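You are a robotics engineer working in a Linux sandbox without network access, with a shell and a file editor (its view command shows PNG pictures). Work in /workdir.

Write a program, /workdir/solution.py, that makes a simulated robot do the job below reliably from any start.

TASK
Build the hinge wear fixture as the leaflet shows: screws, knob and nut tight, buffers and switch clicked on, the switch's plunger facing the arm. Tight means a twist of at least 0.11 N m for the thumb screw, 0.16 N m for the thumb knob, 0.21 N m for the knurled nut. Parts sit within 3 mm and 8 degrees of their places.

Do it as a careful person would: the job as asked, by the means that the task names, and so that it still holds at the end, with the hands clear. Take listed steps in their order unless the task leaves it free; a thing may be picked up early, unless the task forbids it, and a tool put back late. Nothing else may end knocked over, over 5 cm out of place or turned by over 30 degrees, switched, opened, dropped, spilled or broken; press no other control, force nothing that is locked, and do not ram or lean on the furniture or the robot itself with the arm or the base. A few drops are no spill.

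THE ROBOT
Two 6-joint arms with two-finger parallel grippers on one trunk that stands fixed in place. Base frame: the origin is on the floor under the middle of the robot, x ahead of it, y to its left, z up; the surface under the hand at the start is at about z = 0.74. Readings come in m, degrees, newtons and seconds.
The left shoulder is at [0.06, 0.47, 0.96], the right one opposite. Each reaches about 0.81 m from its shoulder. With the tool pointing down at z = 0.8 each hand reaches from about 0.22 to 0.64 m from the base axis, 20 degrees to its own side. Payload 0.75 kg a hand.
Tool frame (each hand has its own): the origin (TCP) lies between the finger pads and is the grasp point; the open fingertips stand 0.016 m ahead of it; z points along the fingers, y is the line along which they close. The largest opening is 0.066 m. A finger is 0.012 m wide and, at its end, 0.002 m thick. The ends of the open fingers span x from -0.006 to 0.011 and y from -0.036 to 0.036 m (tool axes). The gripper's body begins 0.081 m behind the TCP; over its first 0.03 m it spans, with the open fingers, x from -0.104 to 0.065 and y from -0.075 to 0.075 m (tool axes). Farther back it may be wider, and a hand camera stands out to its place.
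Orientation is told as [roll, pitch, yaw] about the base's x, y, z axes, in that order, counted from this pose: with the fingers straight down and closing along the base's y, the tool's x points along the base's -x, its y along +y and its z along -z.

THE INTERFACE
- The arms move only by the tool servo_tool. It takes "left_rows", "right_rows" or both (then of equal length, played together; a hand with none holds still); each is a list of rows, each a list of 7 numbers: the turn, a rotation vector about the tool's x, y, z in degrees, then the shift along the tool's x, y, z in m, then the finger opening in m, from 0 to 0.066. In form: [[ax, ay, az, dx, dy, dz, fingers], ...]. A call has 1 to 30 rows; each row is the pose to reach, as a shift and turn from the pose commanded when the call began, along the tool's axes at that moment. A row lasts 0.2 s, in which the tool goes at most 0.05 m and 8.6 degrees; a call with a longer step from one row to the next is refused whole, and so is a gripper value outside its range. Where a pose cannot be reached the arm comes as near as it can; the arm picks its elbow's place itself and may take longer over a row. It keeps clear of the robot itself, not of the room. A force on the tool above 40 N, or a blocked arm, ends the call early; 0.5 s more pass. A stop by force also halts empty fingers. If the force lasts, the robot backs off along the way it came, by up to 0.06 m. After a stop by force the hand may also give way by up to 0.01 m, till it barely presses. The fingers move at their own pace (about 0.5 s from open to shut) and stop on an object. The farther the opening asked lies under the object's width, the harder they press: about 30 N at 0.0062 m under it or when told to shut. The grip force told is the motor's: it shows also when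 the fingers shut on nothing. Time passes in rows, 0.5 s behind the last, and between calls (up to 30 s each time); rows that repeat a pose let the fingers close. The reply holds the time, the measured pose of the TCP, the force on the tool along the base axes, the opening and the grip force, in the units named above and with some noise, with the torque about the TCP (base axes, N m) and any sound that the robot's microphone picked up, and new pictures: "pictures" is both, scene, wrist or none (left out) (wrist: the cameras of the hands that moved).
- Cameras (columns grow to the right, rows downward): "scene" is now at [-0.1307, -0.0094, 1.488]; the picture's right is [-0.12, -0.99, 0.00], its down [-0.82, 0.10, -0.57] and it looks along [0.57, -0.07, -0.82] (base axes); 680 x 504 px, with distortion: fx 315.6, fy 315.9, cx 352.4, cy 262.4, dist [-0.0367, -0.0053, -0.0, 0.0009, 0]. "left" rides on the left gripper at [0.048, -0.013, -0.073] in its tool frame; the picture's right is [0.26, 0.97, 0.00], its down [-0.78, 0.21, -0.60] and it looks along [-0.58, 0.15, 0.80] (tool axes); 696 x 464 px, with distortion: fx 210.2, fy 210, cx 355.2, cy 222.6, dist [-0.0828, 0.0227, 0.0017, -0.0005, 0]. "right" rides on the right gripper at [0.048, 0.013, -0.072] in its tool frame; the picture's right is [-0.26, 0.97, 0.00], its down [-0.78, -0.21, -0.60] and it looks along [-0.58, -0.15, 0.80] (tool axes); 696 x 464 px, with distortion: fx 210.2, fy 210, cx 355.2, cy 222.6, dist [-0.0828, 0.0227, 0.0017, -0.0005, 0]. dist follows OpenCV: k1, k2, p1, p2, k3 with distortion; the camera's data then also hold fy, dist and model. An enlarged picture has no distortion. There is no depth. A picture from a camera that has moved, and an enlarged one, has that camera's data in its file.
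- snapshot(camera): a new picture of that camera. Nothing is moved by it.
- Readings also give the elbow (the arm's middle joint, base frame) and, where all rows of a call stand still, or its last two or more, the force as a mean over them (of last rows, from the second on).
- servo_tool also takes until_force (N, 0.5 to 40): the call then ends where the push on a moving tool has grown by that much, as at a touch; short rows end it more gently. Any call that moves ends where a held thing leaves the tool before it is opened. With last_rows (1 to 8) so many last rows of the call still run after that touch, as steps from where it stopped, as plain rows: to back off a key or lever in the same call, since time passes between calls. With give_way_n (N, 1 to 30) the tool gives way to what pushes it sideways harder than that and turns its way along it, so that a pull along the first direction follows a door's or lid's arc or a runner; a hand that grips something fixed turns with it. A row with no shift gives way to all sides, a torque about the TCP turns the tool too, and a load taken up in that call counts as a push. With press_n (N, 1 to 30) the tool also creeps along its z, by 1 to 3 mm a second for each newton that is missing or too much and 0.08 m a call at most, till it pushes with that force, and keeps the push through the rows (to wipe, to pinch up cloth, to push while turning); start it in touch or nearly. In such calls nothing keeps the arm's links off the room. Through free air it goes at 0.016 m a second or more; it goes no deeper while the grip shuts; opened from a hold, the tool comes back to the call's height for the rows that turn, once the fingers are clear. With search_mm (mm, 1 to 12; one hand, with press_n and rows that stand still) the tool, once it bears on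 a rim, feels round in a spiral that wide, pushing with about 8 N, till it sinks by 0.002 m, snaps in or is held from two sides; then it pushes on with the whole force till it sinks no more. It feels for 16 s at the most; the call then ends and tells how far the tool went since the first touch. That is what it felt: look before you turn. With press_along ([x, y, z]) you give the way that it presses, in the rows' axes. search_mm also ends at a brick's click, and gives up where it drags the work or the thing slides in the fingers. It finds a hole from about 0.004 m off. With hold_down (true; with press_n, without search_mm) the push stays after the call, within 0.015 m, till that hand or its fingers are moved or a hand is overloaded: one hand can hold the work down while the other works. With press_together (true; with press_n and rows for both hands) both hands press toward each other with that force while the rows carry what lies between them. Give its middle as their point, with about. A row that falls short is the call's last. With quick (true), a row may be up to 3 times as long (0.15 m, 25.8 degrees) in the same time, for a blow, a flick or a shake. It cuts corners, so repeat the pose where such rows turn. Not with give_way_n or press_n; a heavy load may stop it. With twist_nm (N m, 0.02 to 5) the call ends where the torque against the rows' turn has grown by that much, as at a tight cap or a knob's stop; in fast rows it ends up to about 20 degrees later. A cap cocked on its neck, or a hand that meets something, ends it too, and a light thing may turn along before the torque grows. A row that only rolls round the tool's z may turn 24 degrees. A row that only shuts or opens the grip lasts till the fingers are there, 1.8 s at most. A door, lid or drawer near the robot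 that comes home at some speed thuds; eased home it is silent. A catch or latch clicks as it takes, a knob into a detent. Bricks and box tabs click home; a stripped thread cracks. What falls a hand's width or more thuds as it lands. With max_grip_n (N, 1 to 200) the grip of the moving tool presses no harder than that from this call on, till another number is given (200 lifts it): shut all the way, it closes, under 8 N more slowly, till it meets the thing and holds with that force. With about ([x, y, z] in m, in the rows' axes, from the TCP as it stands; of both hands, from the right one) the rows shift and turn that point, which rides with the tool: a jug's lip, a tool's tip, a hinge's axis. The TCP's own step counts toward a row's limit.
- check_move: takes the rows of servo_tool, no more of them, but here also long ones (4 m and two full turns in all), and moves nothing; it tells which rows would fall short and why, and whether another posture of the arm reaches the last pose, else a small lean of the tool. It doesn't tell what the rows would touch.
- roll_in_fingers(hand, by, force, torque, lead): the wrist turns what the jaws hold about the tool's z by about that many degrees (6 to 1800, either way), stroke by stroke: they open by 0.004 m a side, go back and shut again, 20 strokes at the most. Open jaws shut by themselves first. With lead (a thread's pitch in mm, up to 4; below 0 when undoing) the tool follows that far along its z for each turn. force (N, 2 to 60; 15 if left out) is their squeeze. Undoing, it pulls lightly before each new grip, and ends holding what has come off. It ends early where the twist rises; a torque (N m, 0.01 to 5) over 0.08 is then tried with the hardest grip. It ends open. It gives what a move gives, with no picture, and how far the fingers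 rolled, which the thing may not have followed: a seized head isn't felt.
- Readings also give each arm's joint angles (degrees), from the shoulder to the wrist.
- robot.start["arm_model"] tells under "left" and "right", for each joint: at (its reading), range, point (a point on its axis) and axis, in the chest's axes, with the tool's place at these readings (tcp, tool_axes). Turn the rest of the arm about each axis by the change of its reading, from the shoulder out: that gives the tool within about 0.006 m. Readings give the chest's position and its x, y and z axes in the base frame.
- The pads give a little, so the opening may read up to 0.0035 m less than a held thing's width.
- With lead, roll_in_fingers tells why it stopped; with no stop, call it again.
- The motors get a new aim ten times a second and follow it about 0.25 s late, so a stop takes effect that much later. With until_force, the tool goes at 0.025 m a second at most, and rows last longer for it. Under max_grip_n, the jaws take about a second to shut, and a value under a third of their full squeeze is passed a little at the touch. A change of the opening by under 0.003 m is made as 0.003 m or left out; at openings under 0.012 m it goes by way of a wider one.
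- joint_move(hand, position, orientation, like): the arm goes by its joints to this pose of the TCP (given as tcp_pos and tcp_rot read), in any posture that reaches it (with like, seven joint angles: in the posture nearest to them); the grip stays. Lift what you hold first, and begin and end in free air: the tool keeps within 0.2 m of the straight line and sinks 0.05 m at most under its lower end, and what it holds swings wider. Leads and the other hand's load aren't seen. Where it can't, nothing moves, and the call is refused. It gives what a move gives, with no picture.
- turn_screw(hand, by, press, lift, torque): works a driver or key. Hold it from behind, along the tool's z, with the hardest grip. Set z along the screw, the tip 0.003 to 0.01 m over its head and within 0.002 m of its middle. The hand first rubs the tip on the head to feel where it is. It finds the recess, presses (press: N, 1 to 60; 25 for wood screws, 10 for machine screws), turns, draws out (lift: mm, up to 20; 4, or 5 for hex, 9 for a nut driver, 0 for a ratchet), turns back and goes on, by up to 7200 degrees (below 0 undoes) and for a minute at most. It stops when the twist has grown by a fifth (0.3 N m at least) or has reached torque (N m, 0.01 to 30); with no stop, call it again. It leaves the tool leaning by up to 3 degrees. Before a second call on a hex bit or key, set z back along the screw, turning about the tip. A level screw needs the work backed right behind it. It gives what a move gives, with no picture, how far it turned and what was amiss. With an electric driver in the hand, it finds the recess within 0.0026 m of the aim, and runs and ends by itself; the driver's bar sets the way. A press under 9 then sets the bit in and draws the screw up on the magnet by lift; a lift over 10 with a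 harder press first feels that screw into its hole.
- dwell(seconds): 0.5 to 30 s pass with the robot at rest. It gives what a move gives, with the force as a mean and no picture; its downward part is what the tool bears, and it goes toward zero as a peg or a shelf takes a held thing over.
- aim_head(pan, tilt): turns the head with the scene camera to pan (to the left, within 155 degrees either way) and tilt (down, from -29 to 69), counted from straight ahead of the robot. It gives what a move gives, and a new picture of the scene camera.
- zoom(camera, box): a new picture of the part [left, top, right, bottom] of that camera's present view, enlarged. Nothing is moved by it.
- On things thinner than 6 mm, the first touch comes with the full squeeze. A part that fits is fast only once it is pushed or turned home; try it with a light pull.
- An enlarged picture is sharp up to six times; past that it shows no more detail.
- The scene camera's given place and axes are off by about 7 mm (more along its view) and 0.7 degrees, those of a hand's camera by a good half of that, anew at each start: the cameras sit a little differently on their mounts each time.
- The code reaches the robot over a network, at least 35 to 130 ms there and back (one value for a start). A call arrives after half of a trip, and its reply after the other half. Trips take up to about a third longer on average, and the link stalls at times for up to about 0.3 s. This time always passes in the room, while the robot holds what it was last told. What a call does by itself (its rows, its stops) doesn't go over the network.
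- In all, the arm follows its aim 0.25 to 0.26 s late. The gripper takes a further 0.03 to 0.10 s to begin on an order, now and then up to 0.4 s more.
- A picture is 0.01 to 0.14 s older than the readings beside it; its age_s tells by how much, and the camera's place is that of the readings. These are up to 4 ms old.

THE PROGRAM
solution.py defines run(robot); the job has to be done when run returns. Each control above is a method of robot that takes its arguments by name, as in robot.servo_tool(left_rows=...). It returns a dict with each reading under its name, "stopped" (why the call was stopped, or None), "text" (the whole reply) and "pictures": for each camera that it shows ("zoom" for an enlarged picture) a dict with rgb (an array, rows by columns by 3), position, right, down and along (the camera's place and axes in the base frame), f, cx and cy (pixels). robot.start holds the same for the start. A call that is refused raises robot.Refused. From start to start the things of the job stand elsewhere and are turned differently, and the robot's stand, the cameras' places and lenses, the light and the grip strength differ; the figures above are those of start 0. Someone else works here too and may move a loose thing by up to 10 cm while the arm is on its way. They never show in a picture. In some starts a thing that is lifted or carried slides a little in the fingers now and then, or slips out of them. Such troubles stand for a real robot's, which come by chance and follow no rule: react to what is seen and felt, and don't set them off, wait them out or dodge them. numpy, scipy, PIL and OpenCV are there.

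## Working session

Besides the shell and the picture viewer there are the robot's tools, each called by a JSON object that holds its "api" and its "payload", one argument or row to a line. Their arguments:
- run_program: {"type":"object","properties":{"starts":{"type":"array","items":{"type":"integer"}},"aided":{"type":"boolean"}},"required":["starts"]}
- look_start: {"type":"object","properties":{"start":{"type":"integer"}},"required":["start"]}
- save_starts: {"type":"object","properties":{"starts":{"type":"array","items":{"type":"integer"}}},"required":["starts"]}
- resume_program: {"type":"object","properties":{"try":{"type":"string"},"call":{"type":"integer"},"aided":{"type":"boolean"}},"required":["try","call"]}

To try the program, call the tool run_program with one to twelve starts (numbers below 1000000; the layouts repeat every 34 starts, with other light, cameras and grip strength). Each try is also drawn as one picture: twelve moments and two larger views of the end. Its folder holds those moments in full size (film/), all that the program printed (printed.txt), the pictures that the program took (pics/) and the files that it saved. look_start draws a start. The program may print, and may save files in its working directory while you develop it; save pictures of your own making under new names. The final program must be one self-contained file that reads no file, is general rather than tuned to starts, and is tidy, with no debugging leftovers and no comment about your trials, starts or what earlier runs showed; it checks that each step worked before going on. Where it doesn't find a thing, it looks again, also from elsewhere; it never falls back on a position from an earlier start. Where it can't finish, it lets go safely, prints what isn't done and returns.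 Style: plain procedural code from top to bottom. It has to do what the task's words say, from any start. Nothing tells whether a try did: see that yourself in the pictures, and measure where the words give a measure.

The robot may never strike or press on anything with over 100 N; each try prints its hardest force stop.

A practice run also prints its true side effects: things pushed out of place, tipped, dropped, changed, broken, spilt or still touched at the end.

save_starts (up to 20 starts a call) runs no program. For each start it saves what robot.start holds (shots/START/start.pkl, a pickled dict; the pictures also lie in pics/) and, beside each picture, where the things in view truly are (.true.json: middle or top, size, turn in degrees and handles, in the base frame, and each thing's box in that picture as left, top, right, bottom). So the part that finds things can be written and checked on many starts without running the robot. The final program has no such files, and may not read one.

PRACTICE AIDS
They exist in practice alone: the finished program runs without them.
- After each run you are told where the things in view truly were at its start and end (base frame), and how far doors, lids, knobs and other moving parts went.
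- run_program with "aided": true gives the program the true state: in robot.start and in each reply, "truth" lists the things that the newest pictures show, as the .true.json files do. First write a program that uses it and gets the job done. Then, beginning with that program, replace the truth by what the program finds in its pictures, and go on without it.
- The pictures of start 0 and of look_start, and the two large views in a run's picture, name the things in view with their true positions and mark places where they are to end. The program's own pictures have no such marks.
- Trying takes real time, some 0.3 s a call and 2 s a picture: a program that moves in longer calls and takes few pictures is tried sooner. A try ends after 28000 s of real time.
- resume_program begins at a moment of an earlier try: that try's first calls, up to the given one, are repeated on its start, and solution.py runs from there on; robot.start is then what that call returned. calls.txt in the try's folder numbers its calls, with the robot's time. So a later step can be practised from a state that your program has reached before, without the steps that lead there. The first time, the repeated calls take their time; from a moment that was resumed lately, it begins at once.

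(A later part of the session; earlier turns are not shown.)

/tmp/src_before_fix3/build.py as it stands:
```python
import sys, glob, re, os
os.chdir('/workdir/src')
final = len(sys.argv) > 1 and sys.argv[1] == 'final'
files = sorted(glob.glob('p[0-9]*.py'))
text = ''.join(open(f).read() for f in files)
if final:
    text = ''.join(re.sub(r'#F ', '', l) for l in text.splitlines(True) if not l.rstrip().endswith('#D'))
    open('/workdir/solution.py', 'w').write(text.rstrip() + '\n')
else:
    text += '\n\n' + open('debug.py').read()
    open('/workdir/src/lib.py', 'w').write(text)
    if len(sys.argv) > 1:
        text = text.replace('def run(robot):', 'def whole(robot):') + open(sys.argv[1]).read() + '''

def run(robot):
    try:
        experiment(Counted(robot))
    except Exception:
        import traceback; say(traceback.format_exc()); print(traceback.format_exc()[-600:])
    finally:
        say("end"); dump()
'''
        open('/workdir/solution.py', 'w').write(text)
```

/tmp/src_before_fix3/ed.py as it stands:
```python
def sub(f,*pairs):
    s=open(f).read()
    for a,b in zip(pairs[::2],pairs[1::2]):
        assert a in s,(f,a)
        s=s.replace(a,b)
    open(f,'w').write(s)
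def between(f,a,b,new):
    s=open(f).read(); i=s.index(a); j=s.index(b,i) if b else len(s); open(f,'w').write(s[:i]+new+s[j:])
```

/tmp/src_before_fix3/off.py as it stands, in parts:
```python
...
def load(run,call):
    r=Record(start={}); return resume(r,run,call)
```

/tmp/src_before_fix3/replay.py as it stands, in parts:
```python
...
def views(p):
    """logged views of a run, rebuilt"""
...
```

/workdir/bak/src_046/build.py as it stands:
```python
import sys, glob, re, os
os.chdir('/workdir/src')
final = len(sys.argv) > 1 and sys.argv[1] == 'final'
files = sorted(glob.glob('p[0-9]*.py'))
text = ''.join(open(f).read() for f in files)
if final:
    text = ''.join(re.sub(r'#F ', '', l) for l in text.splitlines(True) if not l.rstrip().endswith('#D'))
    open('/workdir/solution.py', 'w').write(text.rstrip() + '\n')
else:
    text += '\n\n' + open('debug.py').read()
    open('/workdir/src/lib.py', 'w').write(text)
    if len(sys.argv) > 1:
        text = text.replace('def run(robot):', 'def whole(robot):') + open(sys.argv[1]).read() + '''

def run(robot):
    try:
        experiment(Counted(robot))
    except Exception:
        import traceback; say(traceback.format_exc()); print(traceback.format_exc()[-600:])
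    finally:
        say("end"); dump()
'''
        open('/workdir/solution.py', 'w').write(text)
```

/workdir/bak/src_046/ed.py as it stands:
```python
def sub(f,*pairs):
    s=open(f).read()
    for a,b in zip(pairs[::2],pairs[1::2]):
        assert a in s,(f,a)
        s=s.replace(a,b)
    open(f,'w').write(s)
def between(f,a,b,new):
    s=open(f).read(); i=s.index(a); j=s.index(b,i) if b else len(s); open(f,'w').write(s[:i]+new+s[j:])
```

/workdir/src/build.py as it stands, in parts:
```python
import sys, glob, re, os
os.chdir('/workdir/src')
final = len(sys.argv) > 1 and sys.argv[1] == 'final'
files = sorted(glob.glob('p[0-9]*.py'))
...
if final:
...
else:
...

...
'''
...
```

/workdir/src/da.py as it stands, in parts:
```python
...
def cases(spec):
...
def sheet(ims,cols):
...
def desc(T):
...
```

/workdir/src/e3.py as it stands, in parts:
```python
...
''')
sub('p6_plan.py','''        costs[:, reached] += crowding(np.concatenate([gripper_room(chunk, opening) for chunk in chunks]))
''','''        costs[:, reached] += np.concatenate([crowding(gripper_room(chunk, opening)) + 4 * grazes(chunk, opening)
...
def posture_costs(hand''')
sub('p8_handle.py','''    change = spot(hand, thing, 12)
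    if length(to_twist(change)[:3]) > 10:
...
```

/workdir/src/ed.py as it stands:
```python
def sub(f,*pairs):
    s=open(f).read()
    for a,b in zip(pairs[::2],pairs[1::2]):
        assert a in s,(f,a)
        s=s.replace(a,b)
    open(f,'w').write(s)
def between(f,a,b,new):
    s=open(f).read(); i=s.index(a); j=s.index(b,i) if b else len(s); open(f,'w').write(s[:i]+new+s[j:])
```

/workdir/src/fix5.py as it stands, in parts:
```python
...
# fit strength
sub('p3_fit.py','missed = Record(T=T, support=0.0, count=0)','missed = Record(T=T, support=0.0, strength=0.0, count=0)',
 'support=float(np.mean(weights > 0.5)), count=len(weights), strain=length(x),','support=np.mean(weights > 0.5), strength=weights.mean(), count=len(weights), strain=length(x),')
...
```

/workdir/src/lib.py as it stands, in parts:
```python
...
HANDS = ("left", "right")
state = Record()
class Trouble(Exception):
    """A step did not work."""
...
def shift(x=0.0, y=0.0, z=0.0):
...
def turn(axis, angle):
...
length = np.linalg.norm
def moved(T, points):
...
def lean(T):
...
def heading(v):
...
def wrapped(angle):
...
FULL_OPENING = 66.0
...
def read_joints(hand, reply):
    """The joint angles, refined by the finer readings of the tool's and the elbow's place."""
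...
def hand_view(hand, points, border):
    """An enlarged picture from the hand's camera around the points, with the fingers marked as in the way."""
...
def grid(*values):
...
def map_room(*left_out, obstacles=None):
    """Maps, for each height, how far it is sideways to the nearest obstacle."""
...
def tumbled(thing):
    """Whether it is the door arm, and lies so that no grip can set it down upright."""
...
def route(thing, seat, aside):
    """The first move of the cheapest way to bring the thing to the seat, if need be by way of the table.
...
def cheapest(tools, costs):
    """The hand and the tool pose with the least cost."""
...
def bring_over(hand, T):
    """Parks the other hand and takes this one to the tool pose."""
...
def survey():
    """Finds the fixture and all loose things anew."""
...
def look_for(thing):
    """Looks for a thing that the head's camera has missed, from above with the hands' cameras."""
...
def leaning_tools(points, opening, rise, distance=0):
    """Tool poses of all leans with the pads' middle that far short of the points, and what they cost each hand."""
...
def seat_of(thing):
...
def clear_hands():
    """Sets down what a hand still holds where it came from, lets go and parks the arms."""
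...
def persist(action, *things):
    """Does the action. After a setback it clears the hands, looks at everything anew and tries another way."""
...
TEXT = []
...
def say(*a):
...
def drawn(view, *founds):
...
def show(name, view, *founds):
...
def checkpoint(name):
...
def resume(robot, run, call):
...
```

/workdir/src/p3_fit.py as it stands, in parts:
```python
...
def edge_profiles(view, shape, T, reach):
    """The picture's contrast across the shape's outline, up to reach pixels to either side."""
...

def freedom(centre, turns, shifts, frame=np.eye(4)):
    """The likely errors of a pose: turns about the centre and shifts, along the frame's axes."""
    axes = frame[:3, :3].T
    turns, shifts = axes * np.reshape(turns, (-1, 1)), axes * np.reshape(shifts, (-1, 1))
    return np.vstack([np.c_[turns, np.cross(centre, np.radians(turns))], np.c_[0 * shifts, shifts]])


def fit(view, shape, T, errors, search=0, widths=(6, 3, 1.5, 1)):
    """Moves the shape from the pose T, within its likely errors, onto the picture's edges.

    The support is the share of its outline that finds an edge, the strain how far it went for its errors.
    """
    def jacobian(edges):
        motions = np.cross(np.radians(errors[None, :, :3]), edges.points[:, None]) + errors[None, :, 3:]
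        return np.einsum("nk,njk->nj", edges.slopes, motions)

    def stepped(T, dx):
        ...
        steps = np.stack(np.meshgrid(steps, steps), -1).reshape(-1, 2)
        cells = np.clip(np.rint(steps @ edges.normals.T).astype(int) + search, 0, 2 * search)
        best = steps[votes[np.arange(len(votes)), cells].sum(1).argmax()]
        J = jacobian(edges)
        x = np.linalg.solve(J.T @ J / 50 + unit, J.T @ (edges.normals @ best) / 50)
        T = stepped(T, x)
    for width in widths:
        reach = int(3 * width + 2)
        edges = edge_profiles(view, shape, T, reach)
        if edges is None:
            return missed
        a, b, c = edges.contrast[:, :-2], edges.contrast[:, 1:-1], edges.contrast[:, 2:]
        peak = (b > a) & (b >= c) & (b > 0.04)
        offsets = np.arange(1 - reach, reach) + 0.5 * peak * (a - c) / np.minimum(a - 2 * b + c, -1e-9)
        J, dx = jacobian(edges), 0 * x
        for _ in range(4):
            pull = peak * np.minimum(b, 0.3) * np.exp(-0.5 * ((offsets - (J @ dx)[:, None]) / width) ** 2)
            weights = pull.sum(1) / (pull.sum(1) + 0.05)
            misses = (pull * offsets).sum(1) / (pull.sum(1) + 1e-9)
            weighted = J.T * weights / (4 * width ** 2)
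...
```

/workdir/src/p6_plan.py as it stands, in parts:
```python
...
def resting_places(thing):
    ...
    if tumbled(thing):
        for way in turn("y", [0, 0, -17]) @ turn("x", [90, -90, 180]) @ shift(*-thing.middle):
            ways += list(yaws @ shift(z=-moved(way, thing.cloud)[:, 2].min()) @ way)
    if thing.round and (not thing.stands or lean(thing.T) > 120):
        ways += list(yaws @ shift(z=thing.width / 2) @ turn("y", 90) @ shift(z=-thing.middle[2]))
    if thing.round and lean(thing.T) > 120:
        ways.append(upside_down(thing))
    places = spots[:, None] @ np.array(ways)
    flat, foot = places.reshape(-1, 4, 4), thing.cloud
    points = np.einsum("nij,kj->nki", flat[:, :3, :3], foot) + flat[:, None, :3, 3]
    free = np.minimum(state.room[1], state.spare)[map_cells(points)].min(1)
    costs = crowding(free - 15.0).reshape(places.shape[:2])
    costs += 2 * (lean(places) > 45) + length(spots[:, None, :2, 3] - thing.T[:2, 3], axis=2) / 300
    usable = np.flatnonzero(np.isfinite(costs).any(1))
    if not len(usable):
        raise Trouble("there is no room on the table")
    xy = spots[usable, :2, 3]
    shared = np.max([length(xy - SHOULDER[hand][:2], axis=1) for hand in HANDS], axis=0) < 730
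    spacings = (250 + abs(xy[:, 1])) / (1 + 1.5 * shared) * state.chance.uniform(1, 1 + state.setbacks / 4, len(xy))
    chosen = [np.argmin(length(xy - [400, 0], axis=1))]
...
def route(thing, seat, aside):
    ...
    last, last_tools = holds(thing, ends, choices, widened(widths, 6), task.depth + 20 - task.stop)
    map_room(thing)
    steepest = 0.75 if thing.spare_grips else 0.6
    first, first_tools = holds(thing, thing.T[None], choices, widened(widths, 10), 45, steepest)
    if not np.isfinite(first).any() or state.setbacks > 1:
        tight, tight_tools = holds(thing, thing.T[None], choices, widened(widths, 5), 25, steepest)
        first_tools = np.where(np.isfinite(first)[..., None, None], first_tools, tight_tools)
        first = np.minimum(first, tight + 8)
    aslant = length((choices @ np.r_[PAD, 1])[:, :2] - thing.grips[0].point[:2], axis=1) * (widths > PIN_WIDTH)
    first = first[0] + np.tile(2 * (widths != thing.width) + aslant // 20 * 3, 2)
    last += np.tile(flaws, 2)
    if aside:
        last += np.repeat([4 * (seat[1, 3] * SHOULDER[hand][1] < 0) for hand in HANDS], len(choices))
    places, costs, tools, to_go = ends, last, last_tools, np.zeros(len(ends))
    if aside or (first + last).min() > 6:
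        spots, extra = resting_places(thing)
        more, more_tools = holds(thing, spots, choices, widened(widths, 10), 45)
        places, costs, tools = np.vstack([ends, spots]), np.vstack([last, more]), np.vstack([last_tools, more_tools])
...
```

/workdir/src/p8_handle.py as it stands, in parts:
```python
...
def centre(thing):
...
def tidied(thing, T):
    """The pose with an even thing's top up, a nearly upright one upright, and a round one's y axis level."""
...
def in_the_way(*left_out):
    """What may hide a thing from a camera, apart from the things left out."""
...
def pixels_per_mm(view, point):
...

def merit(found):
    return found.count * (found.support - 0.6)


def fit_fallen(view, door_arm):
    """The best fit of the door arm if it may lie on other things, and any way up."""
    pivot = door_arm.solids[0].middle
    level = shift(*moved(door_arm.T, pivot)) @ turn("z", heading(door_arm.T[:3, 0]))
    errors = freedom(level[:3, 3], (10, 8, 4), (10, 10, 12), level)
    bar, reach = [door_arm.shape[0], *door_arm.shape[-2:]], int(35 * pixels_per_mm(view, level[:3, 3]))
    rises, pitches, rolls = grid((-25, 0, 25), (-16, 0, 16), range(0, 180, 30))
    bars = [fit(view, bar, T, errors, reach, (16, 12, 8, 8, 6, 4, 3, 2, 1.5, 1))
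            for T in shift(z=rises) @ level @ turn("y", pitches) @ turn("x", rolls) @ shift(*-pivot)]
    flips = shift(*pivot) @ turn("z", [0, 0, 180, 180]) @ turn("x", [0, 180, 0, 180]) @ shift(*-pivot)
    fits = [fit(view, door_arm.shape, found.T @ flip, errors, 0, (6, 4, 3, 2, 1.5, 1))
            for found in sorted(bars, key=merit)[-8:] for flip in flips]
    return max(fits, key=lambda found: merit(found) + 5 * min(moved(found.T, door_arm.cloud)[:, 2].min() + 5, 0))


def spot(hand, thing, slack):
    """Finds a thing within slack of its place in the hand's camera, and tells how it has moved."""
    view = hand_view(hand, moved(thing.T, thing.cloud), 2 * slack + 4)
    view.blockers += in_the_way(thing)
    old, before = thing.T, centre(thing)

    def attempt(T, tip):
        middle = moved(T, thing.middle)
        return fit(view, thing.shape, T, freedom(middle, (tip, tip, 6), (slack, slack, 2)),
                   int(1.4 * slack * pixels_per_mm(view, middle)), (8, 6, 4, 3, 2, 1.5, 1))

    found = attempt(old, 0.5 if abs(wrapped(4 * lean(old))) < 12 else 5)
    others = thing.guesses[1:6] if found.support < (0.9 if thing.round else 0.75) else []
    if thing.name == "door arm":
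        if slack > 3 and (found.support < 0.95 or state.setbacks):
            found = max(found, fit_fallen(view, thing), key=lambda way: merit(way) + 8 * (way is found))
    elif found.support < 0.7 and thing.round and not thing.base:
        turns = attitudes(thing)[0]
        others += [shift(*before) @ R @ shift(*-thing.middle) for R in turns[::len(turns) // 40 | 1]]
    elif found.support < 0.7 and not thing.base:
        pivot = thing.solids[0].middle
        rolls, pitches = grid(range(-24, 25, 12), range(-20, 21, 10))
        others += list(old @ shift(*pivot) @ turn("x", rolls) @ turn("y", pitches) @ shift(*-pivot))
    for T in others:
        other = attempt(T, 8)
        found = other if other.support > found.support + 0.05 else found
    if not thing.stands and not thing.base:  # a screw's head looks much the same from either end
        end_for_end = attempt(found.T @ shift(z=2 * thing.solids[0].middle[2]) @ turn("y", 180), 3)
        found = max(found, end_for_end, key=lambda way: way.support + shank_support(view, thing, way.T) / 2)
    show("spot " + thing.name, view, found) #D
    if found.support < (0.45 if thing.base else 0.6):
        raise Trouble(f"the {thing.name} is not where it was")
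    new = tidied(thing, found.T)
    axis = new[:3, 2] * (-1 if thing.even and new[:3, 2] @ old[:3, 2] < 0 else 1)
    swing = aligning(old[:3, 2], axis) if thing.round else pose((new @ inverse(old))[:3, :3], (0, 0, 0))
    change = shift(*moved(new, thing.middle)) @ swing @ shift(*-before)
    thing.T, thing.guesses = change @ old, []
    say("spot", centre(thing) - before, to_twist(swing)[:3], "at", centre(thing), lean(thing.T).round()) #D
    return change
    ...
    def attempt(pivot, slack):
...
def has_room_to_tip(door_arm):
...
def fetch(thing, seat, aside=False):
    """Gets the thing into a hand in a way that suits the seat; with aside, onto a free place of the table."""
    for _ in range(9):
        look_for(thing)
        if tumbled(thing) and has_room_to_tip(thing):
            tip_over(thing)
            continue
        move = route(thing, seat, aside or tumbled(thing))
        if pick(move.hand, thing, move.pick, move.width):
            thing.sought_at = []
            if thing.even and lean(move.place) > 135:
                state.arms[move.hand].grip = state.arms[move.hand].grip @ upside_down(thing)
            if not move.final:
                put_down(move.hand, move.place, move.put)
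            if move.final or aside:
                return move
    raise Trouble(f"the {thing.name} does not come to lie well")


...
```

View /tmp/m.png

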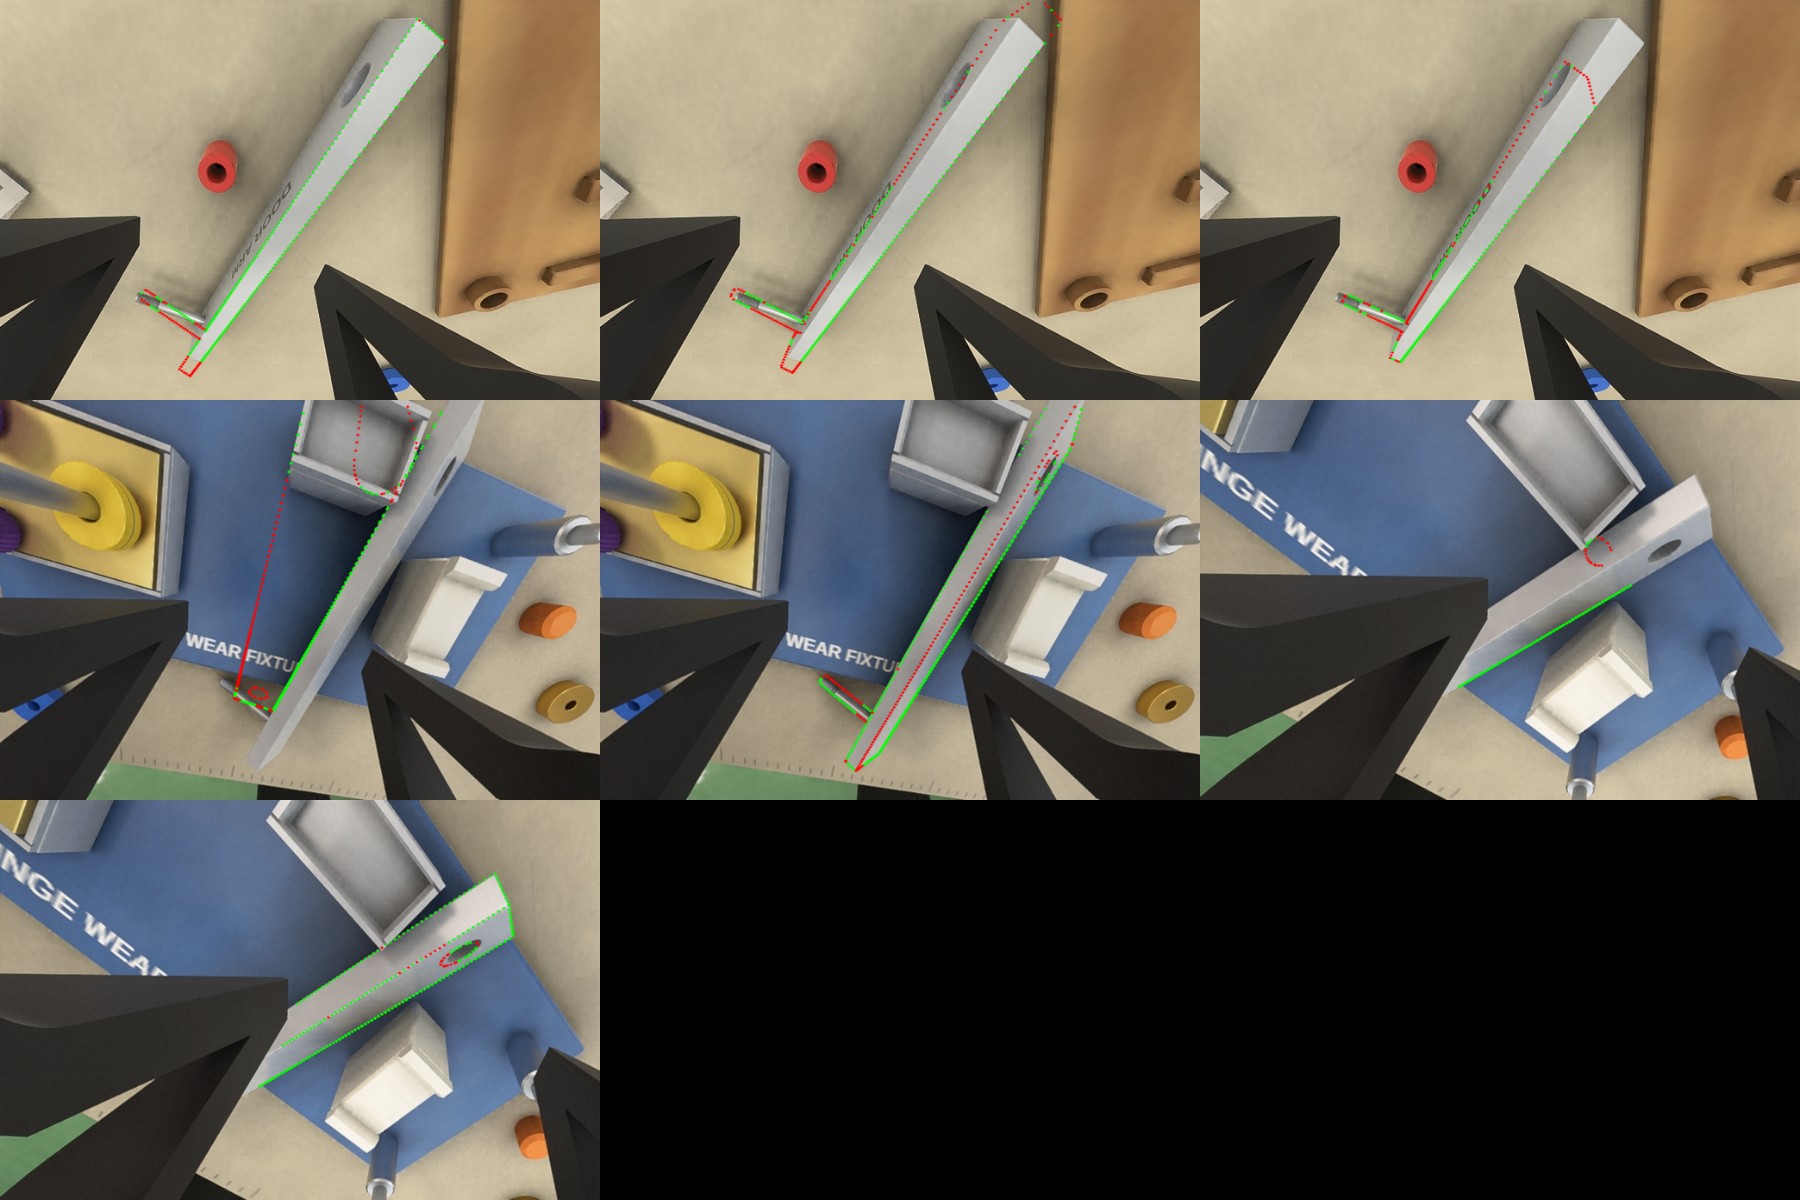

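```bash
cd /workdir/src; cat > e4.py <<'EOF'
from ed import *
sub("p3_fit.py",
'''def freedom(centre''','''def joint_profiles(views, shape, T, reach):
    parts = [vars(edges) for edges in (edge_profiles(view, shape, T, reach) for view in views) if edges]
    return Record(**{key: np.concatenate([part[key] for part in parts]) for key in parts[0]}) if parts else None


def freedom(centre''',
'''widths=(6, 3, 1.5, 1)):
    """Moves the shape from the pose T, within its likely errors, onto the picture's edges.''','''widths=(6, 3, 1.5, 1), more_views=()):
    """Moves the shape from the pose T, within its likely errors, onto the edges in one view or more.''',
'''        edges = edge_profiles(view, shape, T, reach)
        if edges is None:
            return missed
        a, b''','''        edges = joint_profiles([view, *more_views], shape, T, reach)
        if edges is None:
            return missed
        a, b''')
between("p8_handle.py","def fit_fallen(","def spot(",'''def fit_fallen(views, door_arm):
    """The best fit of the door arm in the views, if it may lie on other things and any way up."""
    pivot, bar = door_arm.solids[0].middle, [door_arm.shape[0], *door_arm.shape[-2:]]
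    level = shift(*moved(door_arm.T, pivot)) @ turn("z", heading(door_arm.T[:3, 0]))
    errors = freedom(level[:3, 3], (10, 8, 4), (10, 10, 12), level)
    rises, pitches, rolls = grid((-25, 0, 25), (-16, 0, 16), range(0, 180, 30))
    starts = shift(z=rises) @ level @ turn("y", pitches) @ turn("x", rolls) @ shift(*-pivot)
    bars = []
    for k, T in enumerate(starts):
        view = views[(k + k // 6) % len(views)]
        T = fit(view, bar, T, errors, int(35 * pixels_per_mm(view, level[:3, 3])), (12, 8)).T
        bars.append(fit(views[0], bar, T, errors, 0, (16, 12, 8, 6, 4, 3, 2), views[1:]))
    flips = shift(*pivot) @ turn("z", [0, 0, 180, 180]) @ turn("x", [0, 180, 0, 180]) @ shift(*-pivot)
    fits = [fit(views[0], door_arm.shape, found.T @ flip, errors, 0, (6, 4, 3, 2, 1.5), views[1:])
            for found in sorted(bars, key=merit)[-6:] for flip in flips]
    return max(fits, key=lambda found: merit(found) + 10 * min(moved(found.T, door_arm.cloud)[:, 2].min() + 5, 0))


''')
EOF
python e4.py; python build.py; cat > t.py <<'EOF'
from da import *
ims=[]
for spec in ["046_start57:97,167,185","046_start57:132,142,97","046_start57:167,185","046_start57:185,132,167","046_start64:97,103","046_start64:131,142"]:
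    V=[];P=[]
    for name,view,th in cases([spec]): V.append(view); P.append(th.T)
    th.T=P[0]
    t=time.time(); f=fit_fallen(V,th)
    print(spec,"%.2f/%d"%(f.support,f.count),desc(f.T),"%.1fs"%(time.time()-t))
    if len(ims)<6:
        for v in V: ims.append(drawn(v,fit(v,th.shape,f.T,freedom(f.T[:3,3],0.01,0.01),0,(1.5,))))
sheet(ims,3)
EOF
python t.py
```

```text
046_start57:97,167,185 0.87/1168 mid [435.5 105.8  33.3] yaw 167 pitch 0 roll 123 13.7s
046_start57:132,142,97 0.87/1102 mid [435.2 105.5  34.1] yaw 167 pitch -0 roll 121 13.6s
046_start57:167,185 0.84/777 mid [435.5 106.1  34.1] yaw 167 pitch 1 roll 123 7.7s
046_start57:185,132,167 0.83/1053 mid [435.5 106.1  34. ] yaw 167 pitch 1 roll 123 9.8s
046_start64:97,103 0.99/840 mid [420.2 283.1  14.8] yaw -92 pitch -5 roll -1 10.2s
046_start64:131,142 0.92/713 mid [399.2 -11.8  60.1] yaw 88 pitch 22 roll 1 8.8s
```

View /tmp/m.png

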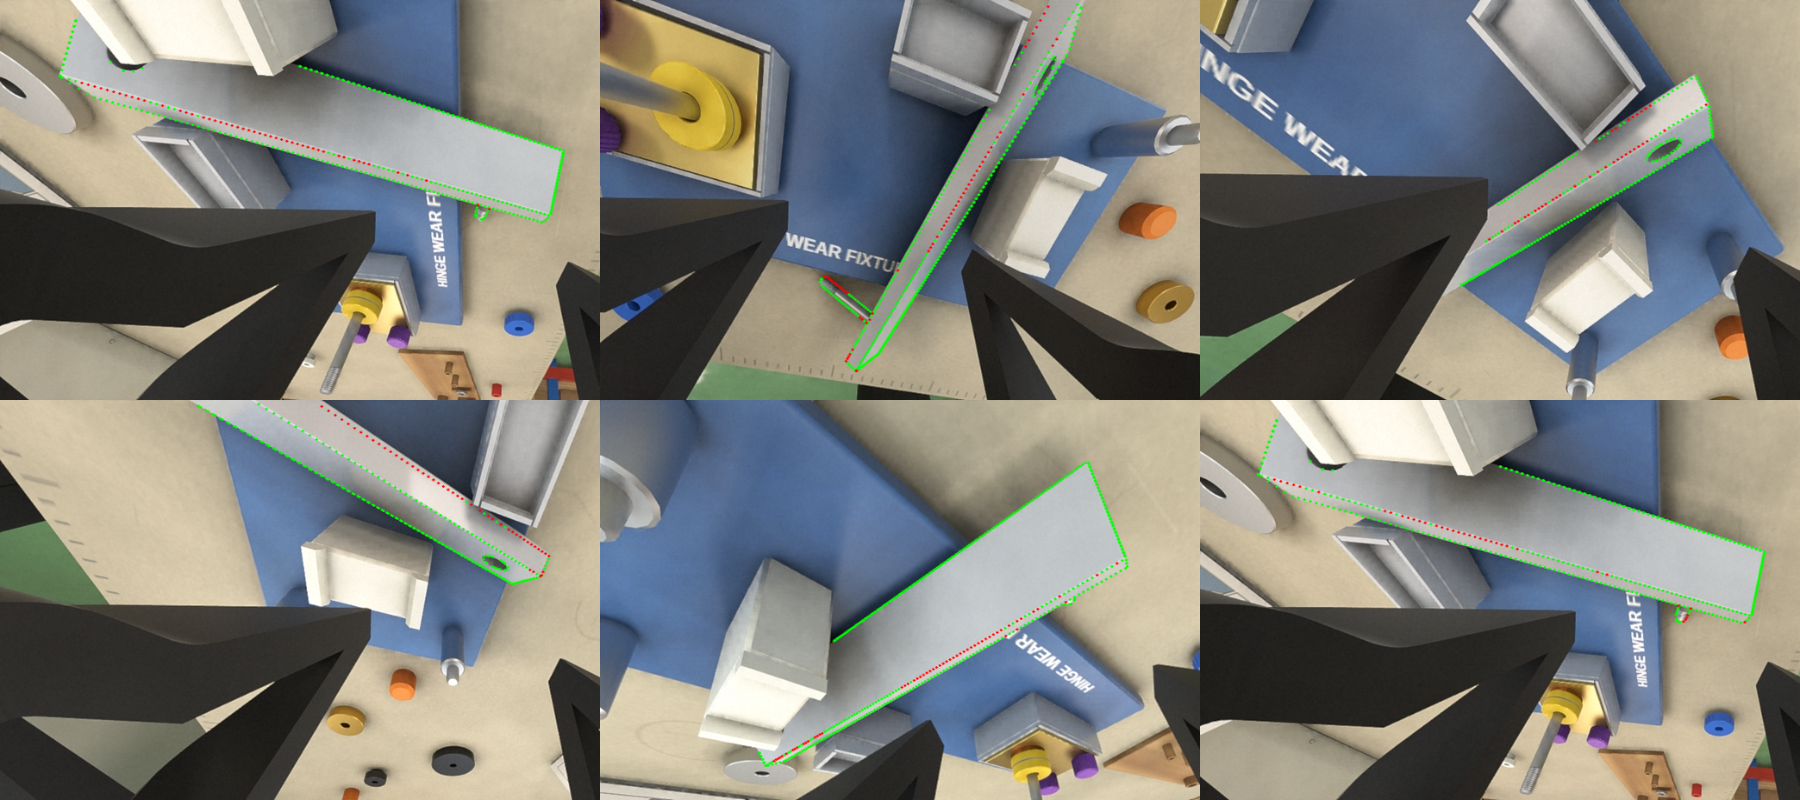

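```bash
cd /workdir/src; cat > e4.py <<'EOF'
from ed import *
sub("p8_handle.py",
'''def spot(hand, thing, slack):''','''def examine(door_arm):
    """Looks from three sides at how the door arm lies."""
    map_room()
    tools, costs = leaning_tools([centre(door_arm)], FULL_OPENING, 10, 140)
    views = []
    for _ in range(3):
        hand, tool = cheapest(tools, costs)
        costs += np.maximum(200 - length(tools[:, :3, 3] - tool[:3, 3], axis=1), 0) / 8
        costs[HANDS.index(hand)] -= 3
        state.arms[hand].opening = FULL_OPENING
        bring_over(hand, tool)
        views.append(hand_view(hand, moved(door_arm.T, door_arm.cloud), 40))
        views[-1].blockers += in_the_way(door_arm)
    found = fit_fallen(views, door_arm)
    for view in views: show("examine", view, fit(view, door_arm.shape, found.T, freedom(found.T[:3, 3], 0.01, 0.01), 0, (1.5,))) #D
    say("examined", round(found.support, 2), moved(found.T, (85, 0, 5)), Rotation.from_matrix(found.T[:3, :3]).as_euler("ZYX", degrees=True)) #D
    if found.support < 0.68:
        door_arm.sought_at.append(centre(door_arm))
        raise Trouble("the door arm is not where it was")
    door_arm.T = tidied(door_arm, found.T)


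def spot(hand, thing, slack):''',
'''    found = attempt(old, 0.5 if abs(wrapped(4 * lean(old))) < 12 else 5)
''','''    found, least = attempt(old, 0.5 if abs(wrapped(4 * lean(old))) < 12 else 5), 0.45 if thing.base else 0.6
''',
'''        if slack > 3 and (found.support < 0.95 or state.setbacks):
            found = max(found, fit_fallen(view, thing), key=lambda way: merit(way) + 8 * (way is found))
''','''        found, others, least = attempt(old, 0.5), [], 0.55 if may_have_fallen(thing) else 0.85
''',
'''    if found.support < (0.45 if thing.base else 0.6):''','''    if found.support < least:''',
'''def merit(found):''','''def may_have_fallen(door_arm):
    return state.setbacks > 0 or lean(door_arm.T) > 2


def merit(found):''',
'''        look_for(thing)
        if tumbled(thing) and''','''        look_for(thing)
        if thing.name == "door arm" and may_have_fallen(thing):
            examine(thing)
        if tumbled(thing) and''')
EOF
python e4.py; python build.py; sed -n '/^def spot/,/^def slide/p' p8_handle.py; cat > t.py <<'EOF'
from da import *
th=off.load("046_start57",794)["door arm"]
for h in HANDS: state.arms[h].held=None
for mid,yaw,pitch,roll in (((435.5,105.8,33.5),167,0,122),((420,283,33),167,-17,180),((565,308,18),32,0,101)):
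    th.T=shift(*mid)@turn("z",yaw)@turn("y",pitch)@turn("x",roll)@shift(-85,0,-5); th.base=None
    print(moved(th.T,th.cloud)[:,2].min(), tumbled(th),has_room_to_tip(th))
    for state.setbacks in (1,2):
        t=time.time()
        try: m=route(th,seat_of(th),True); print(desc(m.place), m.width, time.time()-t)
        except Trouble as e: print(e)
print("\n".join(TEXT))
EOF
python t.py
```

```text
def spot(hand, thing, slack):
    """Finds a thing within slack of its place in the hand's camera, and tells how it has moved."""
    view = hand_view(hand, moved(thing.T, thing.cloud), 2 * slack + 4)
    view.blockers += in_the_way(thing)
    old, before = thing.T, centre(thing)

    def attempt(T, tip):
        middle = moved(T, thing.middle)
        return fit(view, thing.shape, T, freedom(middle, (tip, tip, 6), (slack, slack, 2)),
                   int(1.4 * slack * pixels_per_mm(view, middle)), (8, 6, 4, 3, 2, 1.5, 1))

    found, least = attempt(old, 0.5 if abs(wrapped(4 * lean(old))) < 12 else 5), 0.45 if thing.base else 0.6
    others = thing.guesses[1:6] if found.support < (0.9 if thing.round else 0.75) else []
    if thing.name == "door arm":
        found, others, least = attempt(old, 0.5), [], 0.55 if may_have_fallen(thing) else 0.85
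    elif found.support < 0.7 and thing.round and not thing.base:
        turns = attitudes(thing)[0]
        others += [shift(*before) @ R @ shift(*-thing.middle) for R in turns[::len(turns) // 40 | 1]]
    elif found.support < 0.7 and not thing.base:
        pivot = thing.solids[0].middle
        rolls, pitches = grid(range(-24, 25, 12), range(-20, 21, 10))
        others += list(old @ shift(*pivot) @ turn("x", rolls) @ turn("y", pitches) @ shift(*-pivot))
    for T in others:
        other = attempt(T, 8)
        found = other if other.support > found.support + 0.05 else found
    if not thing.stands and not thing.base:  # a screw's head looks much the same from either end
        end_for_end = attempt(found.T @ shift(z=2 * thing.solids[0].middle[2]) @ turn("y", 180), 3)
        found = max(found, end_for_end, key=lambda way: way.support + shank_support(view, thing, way.T) / 2)
    show("spot " + thing.name, view, found) #D
    if found.support < least:
        raise Trouble(f"the {thing.name} is not where it was")
    new = tidied(thing, found.T)
    axis = new[:3, 2] * (-1 if thing.even and new[:3, 2] @ old[:3, 2] < 0 else 1)
    swing = aligning(old[:3, 2], axis) if thing.round else pose((new @ inverse(old))[:3, :3], (0, 0, 0))
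    change = shift(*moved(new, thing.middle)) @ swing @ shift(*-before)
    thing.T, thing.guesses = change @ old, []
    say("spot", centre(thing) - before, to_twist(swing)[:3], "at", centre(thing), lean(thing.T).round()) #D
    return change


def slide(hand, T, speed=0.3):
-1.687348238617993 True FalseTraceback (most recent call last):
  File "/workdir/src/t.py", line 9, in <module>
    try: m=route(th,seat_of(th),True); print(desc(m.place), m.width, time.time()-t)
           ~~~~~^^^^^^^^^^^^^^^^^^^^^
  File "/workdir/src/lib.py", line 951, in route
    task, (choices, widths, flaws) = STEPS[thing.name], grasps(thing)
                                                        ~~~~~~^^^^^^^
  File "/workdir/src/lib.py", line 875, in grasps
    for grip in [*thing.grips, *thing.spare_grips * (lean(thing.T) > 3)]:
                                ~~~~~~~~~~~~~~~~~~^~~~~~~~~~~~~~~~~~~~~
TypeError: can't multiply sequence by non-int of type 'numpy.bool'
```

```bash
cd /workdir/src; cat > e4.py <<'EOF'
from ed import *
sub("p6_plan.py",
'''*thing.spare_grips * (lean(thing.T) > 3)]''','''*thing.spare_grips] if lean(thing.T) > 3 else thing.grips''',
'''    aslant = length(''','''    off_centre = length(''','''aslant // 20 * 3''','''3 * (off_centre > 20)''')
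sub("p8_handle.py",
'''    found, least = attempt(old, 0.5 if abs(wrapped(4 * lean(old))) < 12 else 5), 0.45 if thing.base else 0.6
    others = thing.guesses[1:6] if found.support < (0.9 if thing.round else 0.75) else []
    if thing.name == "door arm":
        found, others, least = attempt(old, 0.5), [], 0.55 if may_have_fallen(thing) else 0.85
''','''    found = attempt(old, 0.5 if abs(wrapped(4 * lean(old))) < 12 or thing.name == "door arm" else 5)
    others = thing.guesses[1:6] if found.support < (0.9 if thing.round else 0.75) else []
    least = 0.45 if thing.base else 0.6
    if thing.name == "door arm":
        others, least = [], 0.55 if may_have_fallen(thing) else 0.85
''')
EOF
python e4.py; python build.py;python t.py
```

```text
-1.687348238617993 True False
mid [680.  372.5  17. ] yaw 180 pitch 0 roll 90 10 2.813307046890259
mid [680.  352.5  17. ] yaw 180 pitch 0 roll 90 10 2.7847468852996826
-3.6198943224678146 True False
mid [320.  112.   36.6] yaw 90 pitch -17 roll 180 34 2.8250601291656494
mid [600.  412.   36.6] yaw 90 pitch -17 roll 180 34 2.812514066696167
0.3582929045069889 True False
mid [660.  512.5  17. ] yaw 180 pitch 0 roll 90 10 2.8515374660491943
mid [680.  372.5  17. ] yaw 180 pitch 0 roll 90 10 2.630721092224121
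[794|3s] route door arm left [765.  367.5  17. ] tilt 33.0 10.0 grip [115.   0.   5.] costs [13.6  0.6 20.4]
[794|6s] route door arm left [765.  347.5  17. ] tilt 33.0 10.0 grip [115.   0.   5.] costs [13.6  0.1 21.4]
[794|9s] route door arm left [320.   29.2  16.5] tilt 13.0 13.0 grip [90.  0.  5.] costs [  0.7   0.3 102.8]
[794|12s] route door arm left [600.  329.2  16.5] tilt 3.0 3.0 grip [90.  0.  5.] costs [  0.6   0.1 102.6]
[794|15s] route door arm left [745.  507.5  17. ] tilt 15.0 10.0 grip [90.  0.  5.] costs [ 4.1  0.6 21.1]
[794|17s] route door arm left [765.  367.5  17. ] tilt 15.0 10.0 grip [90.  0.  5.] costs [ 4.7  0.7 20.8]
```

```bash
cd /workdir; grep -A8 "route door arm.*grip \[160" runs/0[34]*/say.txt | grep "route door\|hold gap\|SETBACK" | cut -c1-190 | sed 's/runs.//; s/say.txt//' | head -40
```

```text
040_start53/:[77|473s] route door arm right [ 585. -380.    0.] tilt 10.0 10.0 grip [160.   0.  48.] costs [2.06 0.06 9.12]
040_start53/-[88|505s] hold gap 7.4 turn [-0.11 -0.77  0.35] shift [ 1.18  0.79 -1.2 ]
044_start20/:[655|1697s] route door arm left [685. 320.   0.] tilt 30.0 30.0 grip [160.   0.  48.] costs [2.81 0.56 6.66]
044_start20/-[666|1713s] hold gap 7.2 turn [-1.27  0.52 -0.33] shift [0.12 0.85 1.55]
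046_start54/:[725|2143s] route door arm left [540. 225.   0.] tilt 30.0 30.0 grip [160.   0.  48.] costs [3.01 0.56 6.93]
046_start54/-[738|2166s] hold gap 7.4 turn [-1.18  0.52 -0.37] shift [0.72 0.77 1.35]
046_start57/:[780|2259s] route door arm left [320. -25.   0.] tilt 19.0 0.0 grip [160.   0.  48.] costs [2.4  0.42 7.17]
046_start57/:[834|2412s] route door arm left [320. -45.   0.] tilt 19.0 0.0 grip [160.   0.  48.] costs [2.42 0.58 7.27]
046_start57/-[842|2438s] SETBACK the door arm is not in the fingers
046_start57/:[968|2784s] route door arm left [320. 205.   0.] tilt 11.0 30.0 grip [160.   0.  48.] costs [6.95 0.64 8.16]
046_start57/-[973|2810s] route door arm left final tilt 20.0 20.0 grip [90.  0.  8.] costs [6.42 1.48 0.  ]
046_start57/-[976|2820s] SETBACK the door arm is not where it was
046_start57/:[1018|2943s] route door arm right [ 320. -125.    0.] tilt 29.0 10.0 grip [160.   0.  48.] costs [2.87 0.92 8.69]
046_start57/:[1021|2966s] route door arm left [642.5  206.39   0.  ] tilt 34.0 10.0 grip [160.   0.  48.] costs [2.89 0.26 8.86]
046_start57/:[1296|3735s] route door arm left [320. -65.   0.] tilt 0.0 0.0 grip [160.   0.  48.] costs [2.52 1.93 8.34]
046_start57/-[1302|3760s] SETBACK there is no way to take the door arm to its place
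046_start64/:[668|2032s] route door arm left [366.39 642.5    0.  ] tilt 23.0 15.0 grip [160.   0.  48.] costs [2.38 0.21 8.45]
046_start64/-[671|2042s] route door arm left final tilt 21.0 10.0 grip [90.  0.  8.] costs [2.01 1.59 0.  ]
```

```bash
cd /workdir/src; cat > e4.py <<'EOF'
from ed import *
sub("p6_plan.py",
'''    flat, foot = places.reshape(-1, 4, 4), thing.cloud
''','''    flat, foot = places.reshape(-1, 4, 4), thing.cloud
    if tumbled(thing):  # with room to tip it over
        foot = np.vstack([foot[::2] + step for step in ((0, 0, 0), (0, 0, -27), (0, 27, 0), (0, -27, 0))])
''')
EOF
python e4.py; cat x15.py; cat > x16.py <<'EOF'

CASES = [("046_start57", 740, ["door arm"]), ("046_start64", 628, ["door arm"]), ("046_start58", 1372, ["nut"])]
def experiment(robot):
    def far(case):
        arms = pickle.load(open(f"/workdir/runs/{case[0]}/ck_{case[1]}.pkl", "rb"))["arms"]
        return sum(length(arms[h].q - read_joints(h, robot.start)) for h in HANDS)
    run, call, names = min(CASES, key=far)
    th = resume(robot, run, call)
    for name in names:
        persist(mount, th[name])
        checkpoint("mounted " + name)
    clear_hands()
EOF
python build.py x16.py; python t.py; grep -n "checkpoint put nut" ../runs/046_start58/say.txt; ls ../runs/046_start57 | head -3
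```

```text
def experiment(robot):
    th = resume(robot, "044_start20", 688)
    persist(mount, th["door arm"]); checkpoint("mounted door arm")
    clear_hands()
-1.687348238617993 True False
mid [673.8 356.2  17. ] yaw -150 pitch 0 roll 90 10 2.9454169273376465
mid [673.8 356.2  17. ] yaw -150 pitch 0 roll 90 10 2.7002604007720947
-3.6198943224678146 True False
mid [580.  472.   36.6] yaw 90 pitch -17 roll 180 34 2.800107002258301
mid [600.  308.   36.6] yaw -90 pitch -17 roll 180 34 2.867020606994629
0.3582929045069889 True False
mid [680.  372.5  17. ] yaw 180 pitch 0 roll 90 10 2.75292706489563
mid [680.  372.5  17. ] yaw 180 pitch 0 roll 90 10 2.9963839054107666
[794|3s] route door arm left [749.9 394.4  17. ] tilt 33.0 10.0 grip [115.   0.   5.] costs [13.6  0.9 20.7]
[794|6s] route door arm left [749.9 394.4  17. ] tilt 37.0 20.0 grip [90.  0.  5.] costs [14.9  1.3 22.7]
[794|9s] route door arm left [580.  389.2  16.5] tilt 13.0 13.0 grip [90.  0.  5.] costs [  0.5   0.2 102.8]
[794|12s] route door arm left [600.  390.8  16.5] tilt 3.0 3.0 grip [90.  0.  5.] costs [  0.9   0.2 103. ]
[794|15s] route door arm left [765.  367.5  17. ] tilt 15.0 10.0 grip [90.  0.  5.] costs [ 3.7  0.8 20.6]
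[794|18s] route door arm left [765.  367.5  17. ] tilt 15.0 10.0 grip [90.  0.  5.] costs [ 4.2  1.4 20.8]
789:[1372|3230s] checkpoint put nut 1372
calls.txt
ck_1037.pkl
ck_1169.pkl
```

```bash
cd /workdir/src; python - <<'EOF'
from ed import *
sub("x16.py","    for name in names:","    if names[0] == 'door arm':\n        state.setbacks = 1; clear_hands(); survey()\n    for name in names:")
EOF
python build.py x16.py
```

```text
(no output)
```

{"api": "resume_program", "payload": {
  "try": "046_start57",
  "call": 740
}}

```text
start 57: the program ran to its end; ended at 1425 s after 0 calls; force stops 0; side effects: none; picture: runs/047_start57/film.png
truly, at the start (base frame, m): hinge fixture middle [0.505, 0.15, 0.775], turned -90.0 degrees; pin bracket middle [0.634, 0.276, 0.782], turned -79.0 degrees; thrust washer middle [0.399, 0.596, 0.758], turned -83.0 degrees; thrust bearing middle [0.309, 0.601, 0.747], turned 23.0 degrees; door arm middle [0.353, 0.048, 0.772], turned -82.0 degrees; flanged bush middle [0.665, 0.467, 0.749], turned 159.0 degrees; spacer sleeve middle [0.343, 0.524, 0.75], turned 74.0 degrees; top washer middle [0.407, 0.536, 0.758], turned -83.0 degrees; black load disc middle [0.547, -0.171, 0.746], turned -62.0 degrees; silver load disc middle [0.636, 0.101, 0.746], turned 28.0 degrees; gold load disc middle [0.421, -0.112, 0.746], turned -18.0 degrees; thumb screw middle [0.296, 0.463, 0.749], turned 108.0 degrees; thumb screw middle [0.551, 0.468, 0.749], turned 57.0 degrees; thumb knob middle [0.331, 0.301, 0.748], turned 168.0 degrees; knurled nut middle [0.45, -0.225, 0.748], turned -153.0 degrees; count switch middle [0.498, -0.382, 0.753], turned 171.0 degrees
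truly, at the end (base frame, m): hinge fixture middle [0.462, 0.149, 0.775], turned -92.0 degrees; pin bracket middle [0.466, 0.246, 0.822], turned -92.0 degrees; thrust washer middle [0.464, 0.224, 0.787], turned -25.0 degrees; thrust bearing middle [0.464, 0.224, 0.796], turned -130.0 degrees; door arm middle [0.441, 0.126, 0.76], turned 166.0 degrees; flanged bush middle [0.665, 0.467, 0.749], turned 159.0 degrees; spacer sleeve middle [0.343, 0.524, 0.75], turned 74.0 degrees; top washer middle [0.407, 0.536, 0.758], turned -83.0 degrees; black load disc middle [0.547, -0.171, 0.746], turned -62.0 degrees; silver load disc middle [0.636, 0.101, 0.746], turned 28.0 degrees; gold load disc middle [0.421, -0.112, 0.746], turned -18.0 degrees; thumb screw middle [0.487, 0.271, 0.787], turned 43.0 degrees; thumb screw middle [0.447, 0.273, 0.787], turned 72.0 degrees; thumb knob middle [0.331, 0.301, 0.748], turned 168.0 degrees; knurled nut middle [0.45, -0.225, 0.748], turned -153.0 degrees; count switch middle [0.498, -0.382, 0.753], turned 171.0 degrees
Traceback (most recent call last):
  File "solution.py", line 2359, in run
    experiment(Counted(robot))
    ~~~~~~~~~~^^^^^^^^^^^^^^^^
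  File "solution.py", line 2350, in experiment
    state.setbacks = 1; clear_hands(); survey()
                        ~~~~~~~~~~~^^
  File "solution.py", line 2185, in clear_hands
    if state.room is None:
       ^^^^^^^^^^
AttributeError: 'types.SimpleNamespace' object has no attribute 'room'. Did you mean: 'robot'?
```

{"api": "resume_program", "payload": {
  "try": "046_start64",
  "call": 628
}}

```text
start 64: the program ran to its end; ended at 1244 s after 0 calls; force stops 0; side effects: none; picture: runs/048_start64/film.png
truly, at the start (base frame, m): hinge fixture middle [0.505, 0.05, 0.775], turned -90.0 degrees; pin bracket middle [0.539, 0.285, 0.782], turned -81.0 degrees; thrust washer middle [0.32, 0.442, 0.758], turned -92.0 degrees; thrust bearing middle [0.68, 0.37, 0.747], turned 45.0 degrees; door arm middle [0.323, 0.0, 0.772], turned -97.0 degrees; flanged bush middle [0.319, 0.531, 0.749], turned 88.0 degrees; spacer sleeve middle [0.307, 0.173, 0.75], turned -53.0 degrees; top washer middle [0.318, 0.382, 0.758], turned -92.0 degrees; black load disc middle [0.745, -0.289, 0.746], turned -124.0 degrees; silver load disc middle [0.558, -0.191, 0.746], turned -58.0 degrees; gold load disc middle [0.557, -0.325, 0.746], turned 41.0 degrees; thumb screw middle [0.469, 0.329, 0.749], turned -45.0 degrees; thumb screw middle [0.36, 0.412, 0.758], turned 82.0 degrees; thumb knob middle [0.505, 0.387, 0.748], turned 164.0 degrees; knurled nut middle [0.308, -0.345, 0.748], turned 141.0 degrees; count switch middle [0.399, -0.181, 0.753], turned 137.0 degrees
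truly, at the end (base frame, m): hinge fixture middle [0.405, 0.04, 0.775], turned -92.0 degrees; pin bracket middle [0.408, 0.136, 0.822], turned -93.0 degrees; thrust washer middle [0.408, 0.115, 0.787], turned 174.0 degrees; thrust bearing middle [0.407, 0.115, 0.796], turned -52.0 degrees; door arm middle [0.421, 0.29, 0.781], turned -92.0 degrees; flanged bush middle [0.319, 0.531, 0.749], turned 88.0 degrees; spacer sleeve middle [0.449, 0.283, 0.75], turned -67.0 degrees; top washer middle [0.318, 0.382, 0.758], turned -92.0 degrees; black load disc middle [0.745, -0.289, 0.746], turned -124.0 degrees; silver load disc middle [0.558, -0.191, 0.746], turned -58.0 degrees; gold load disc middle [0.557, -0.325, 0.746], turned 41.0 degrees; thumb screw middle [0.429, 0.162, 0.787], turned 17.0 degrees; thumb screw middle [0.389, 0.163, 0.787], turned -48.0 degrees; thumb knob middle [0.505, 0.387, 0.748], turned 164.0 degrees; knurled nut middle [0.308, -0.345, 0.748], turned 141.0 degrees; count switch middle [0.405, -0.215, 0.753], turned 30.0 degrees
Traceback (most recent call last):
  File "solution.py", line 2359, in run
    experiment(Counted(robot))
    ~~~~~~~~~~^^^^^^^^^^^^^^^^
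  File "solution.py", line 2350, in experiment
    state.setbacks = 1; clear_hands(); survey()
                        ~~~~~~~~~~~^^
  File "solution.py", line 2185, in clear_hands
    if state.room is None:
       ^^^^^^^^^^
AttributeError: 'types.SimpleNamespace' object has no attribute 'room'. Did you mean: 'robot'?
```

```bash
cd /workdir/src; python - <<'EOF'
from ed import *
sub("x16.py","    th = resume(robot, run, call)\n","    th = resume(robot, run, call); map_room()\n")
EOF
python build.py x16.py; cat x16.py
```

```text
CASES = [("046_start57", 740, ["door arm"]), ("046_start64", 628, ["door arm"]), ("046_start58", 1372, ["nut"])]
def experiment(robot):
    def far(case):
        arms = pickle.load(open(f"/workdir/runs/{case[0]}/ck_{case[1]}.pkl", "rb"))["arms"]
        return sum(length(arms[h].q - read_joints(h, robot.start)) for h in HANDS)
    run, call, names = min(CASES, key=far)
    th = resume(robot, run, call); map_room()
    if names[0] == 'door arm':
        state.setbacks = 1; clear_hands(); survey()
    for name in names:
        persist(mount, th[name])
        checkpoint("mounted " + name)
    clear_hands()
```

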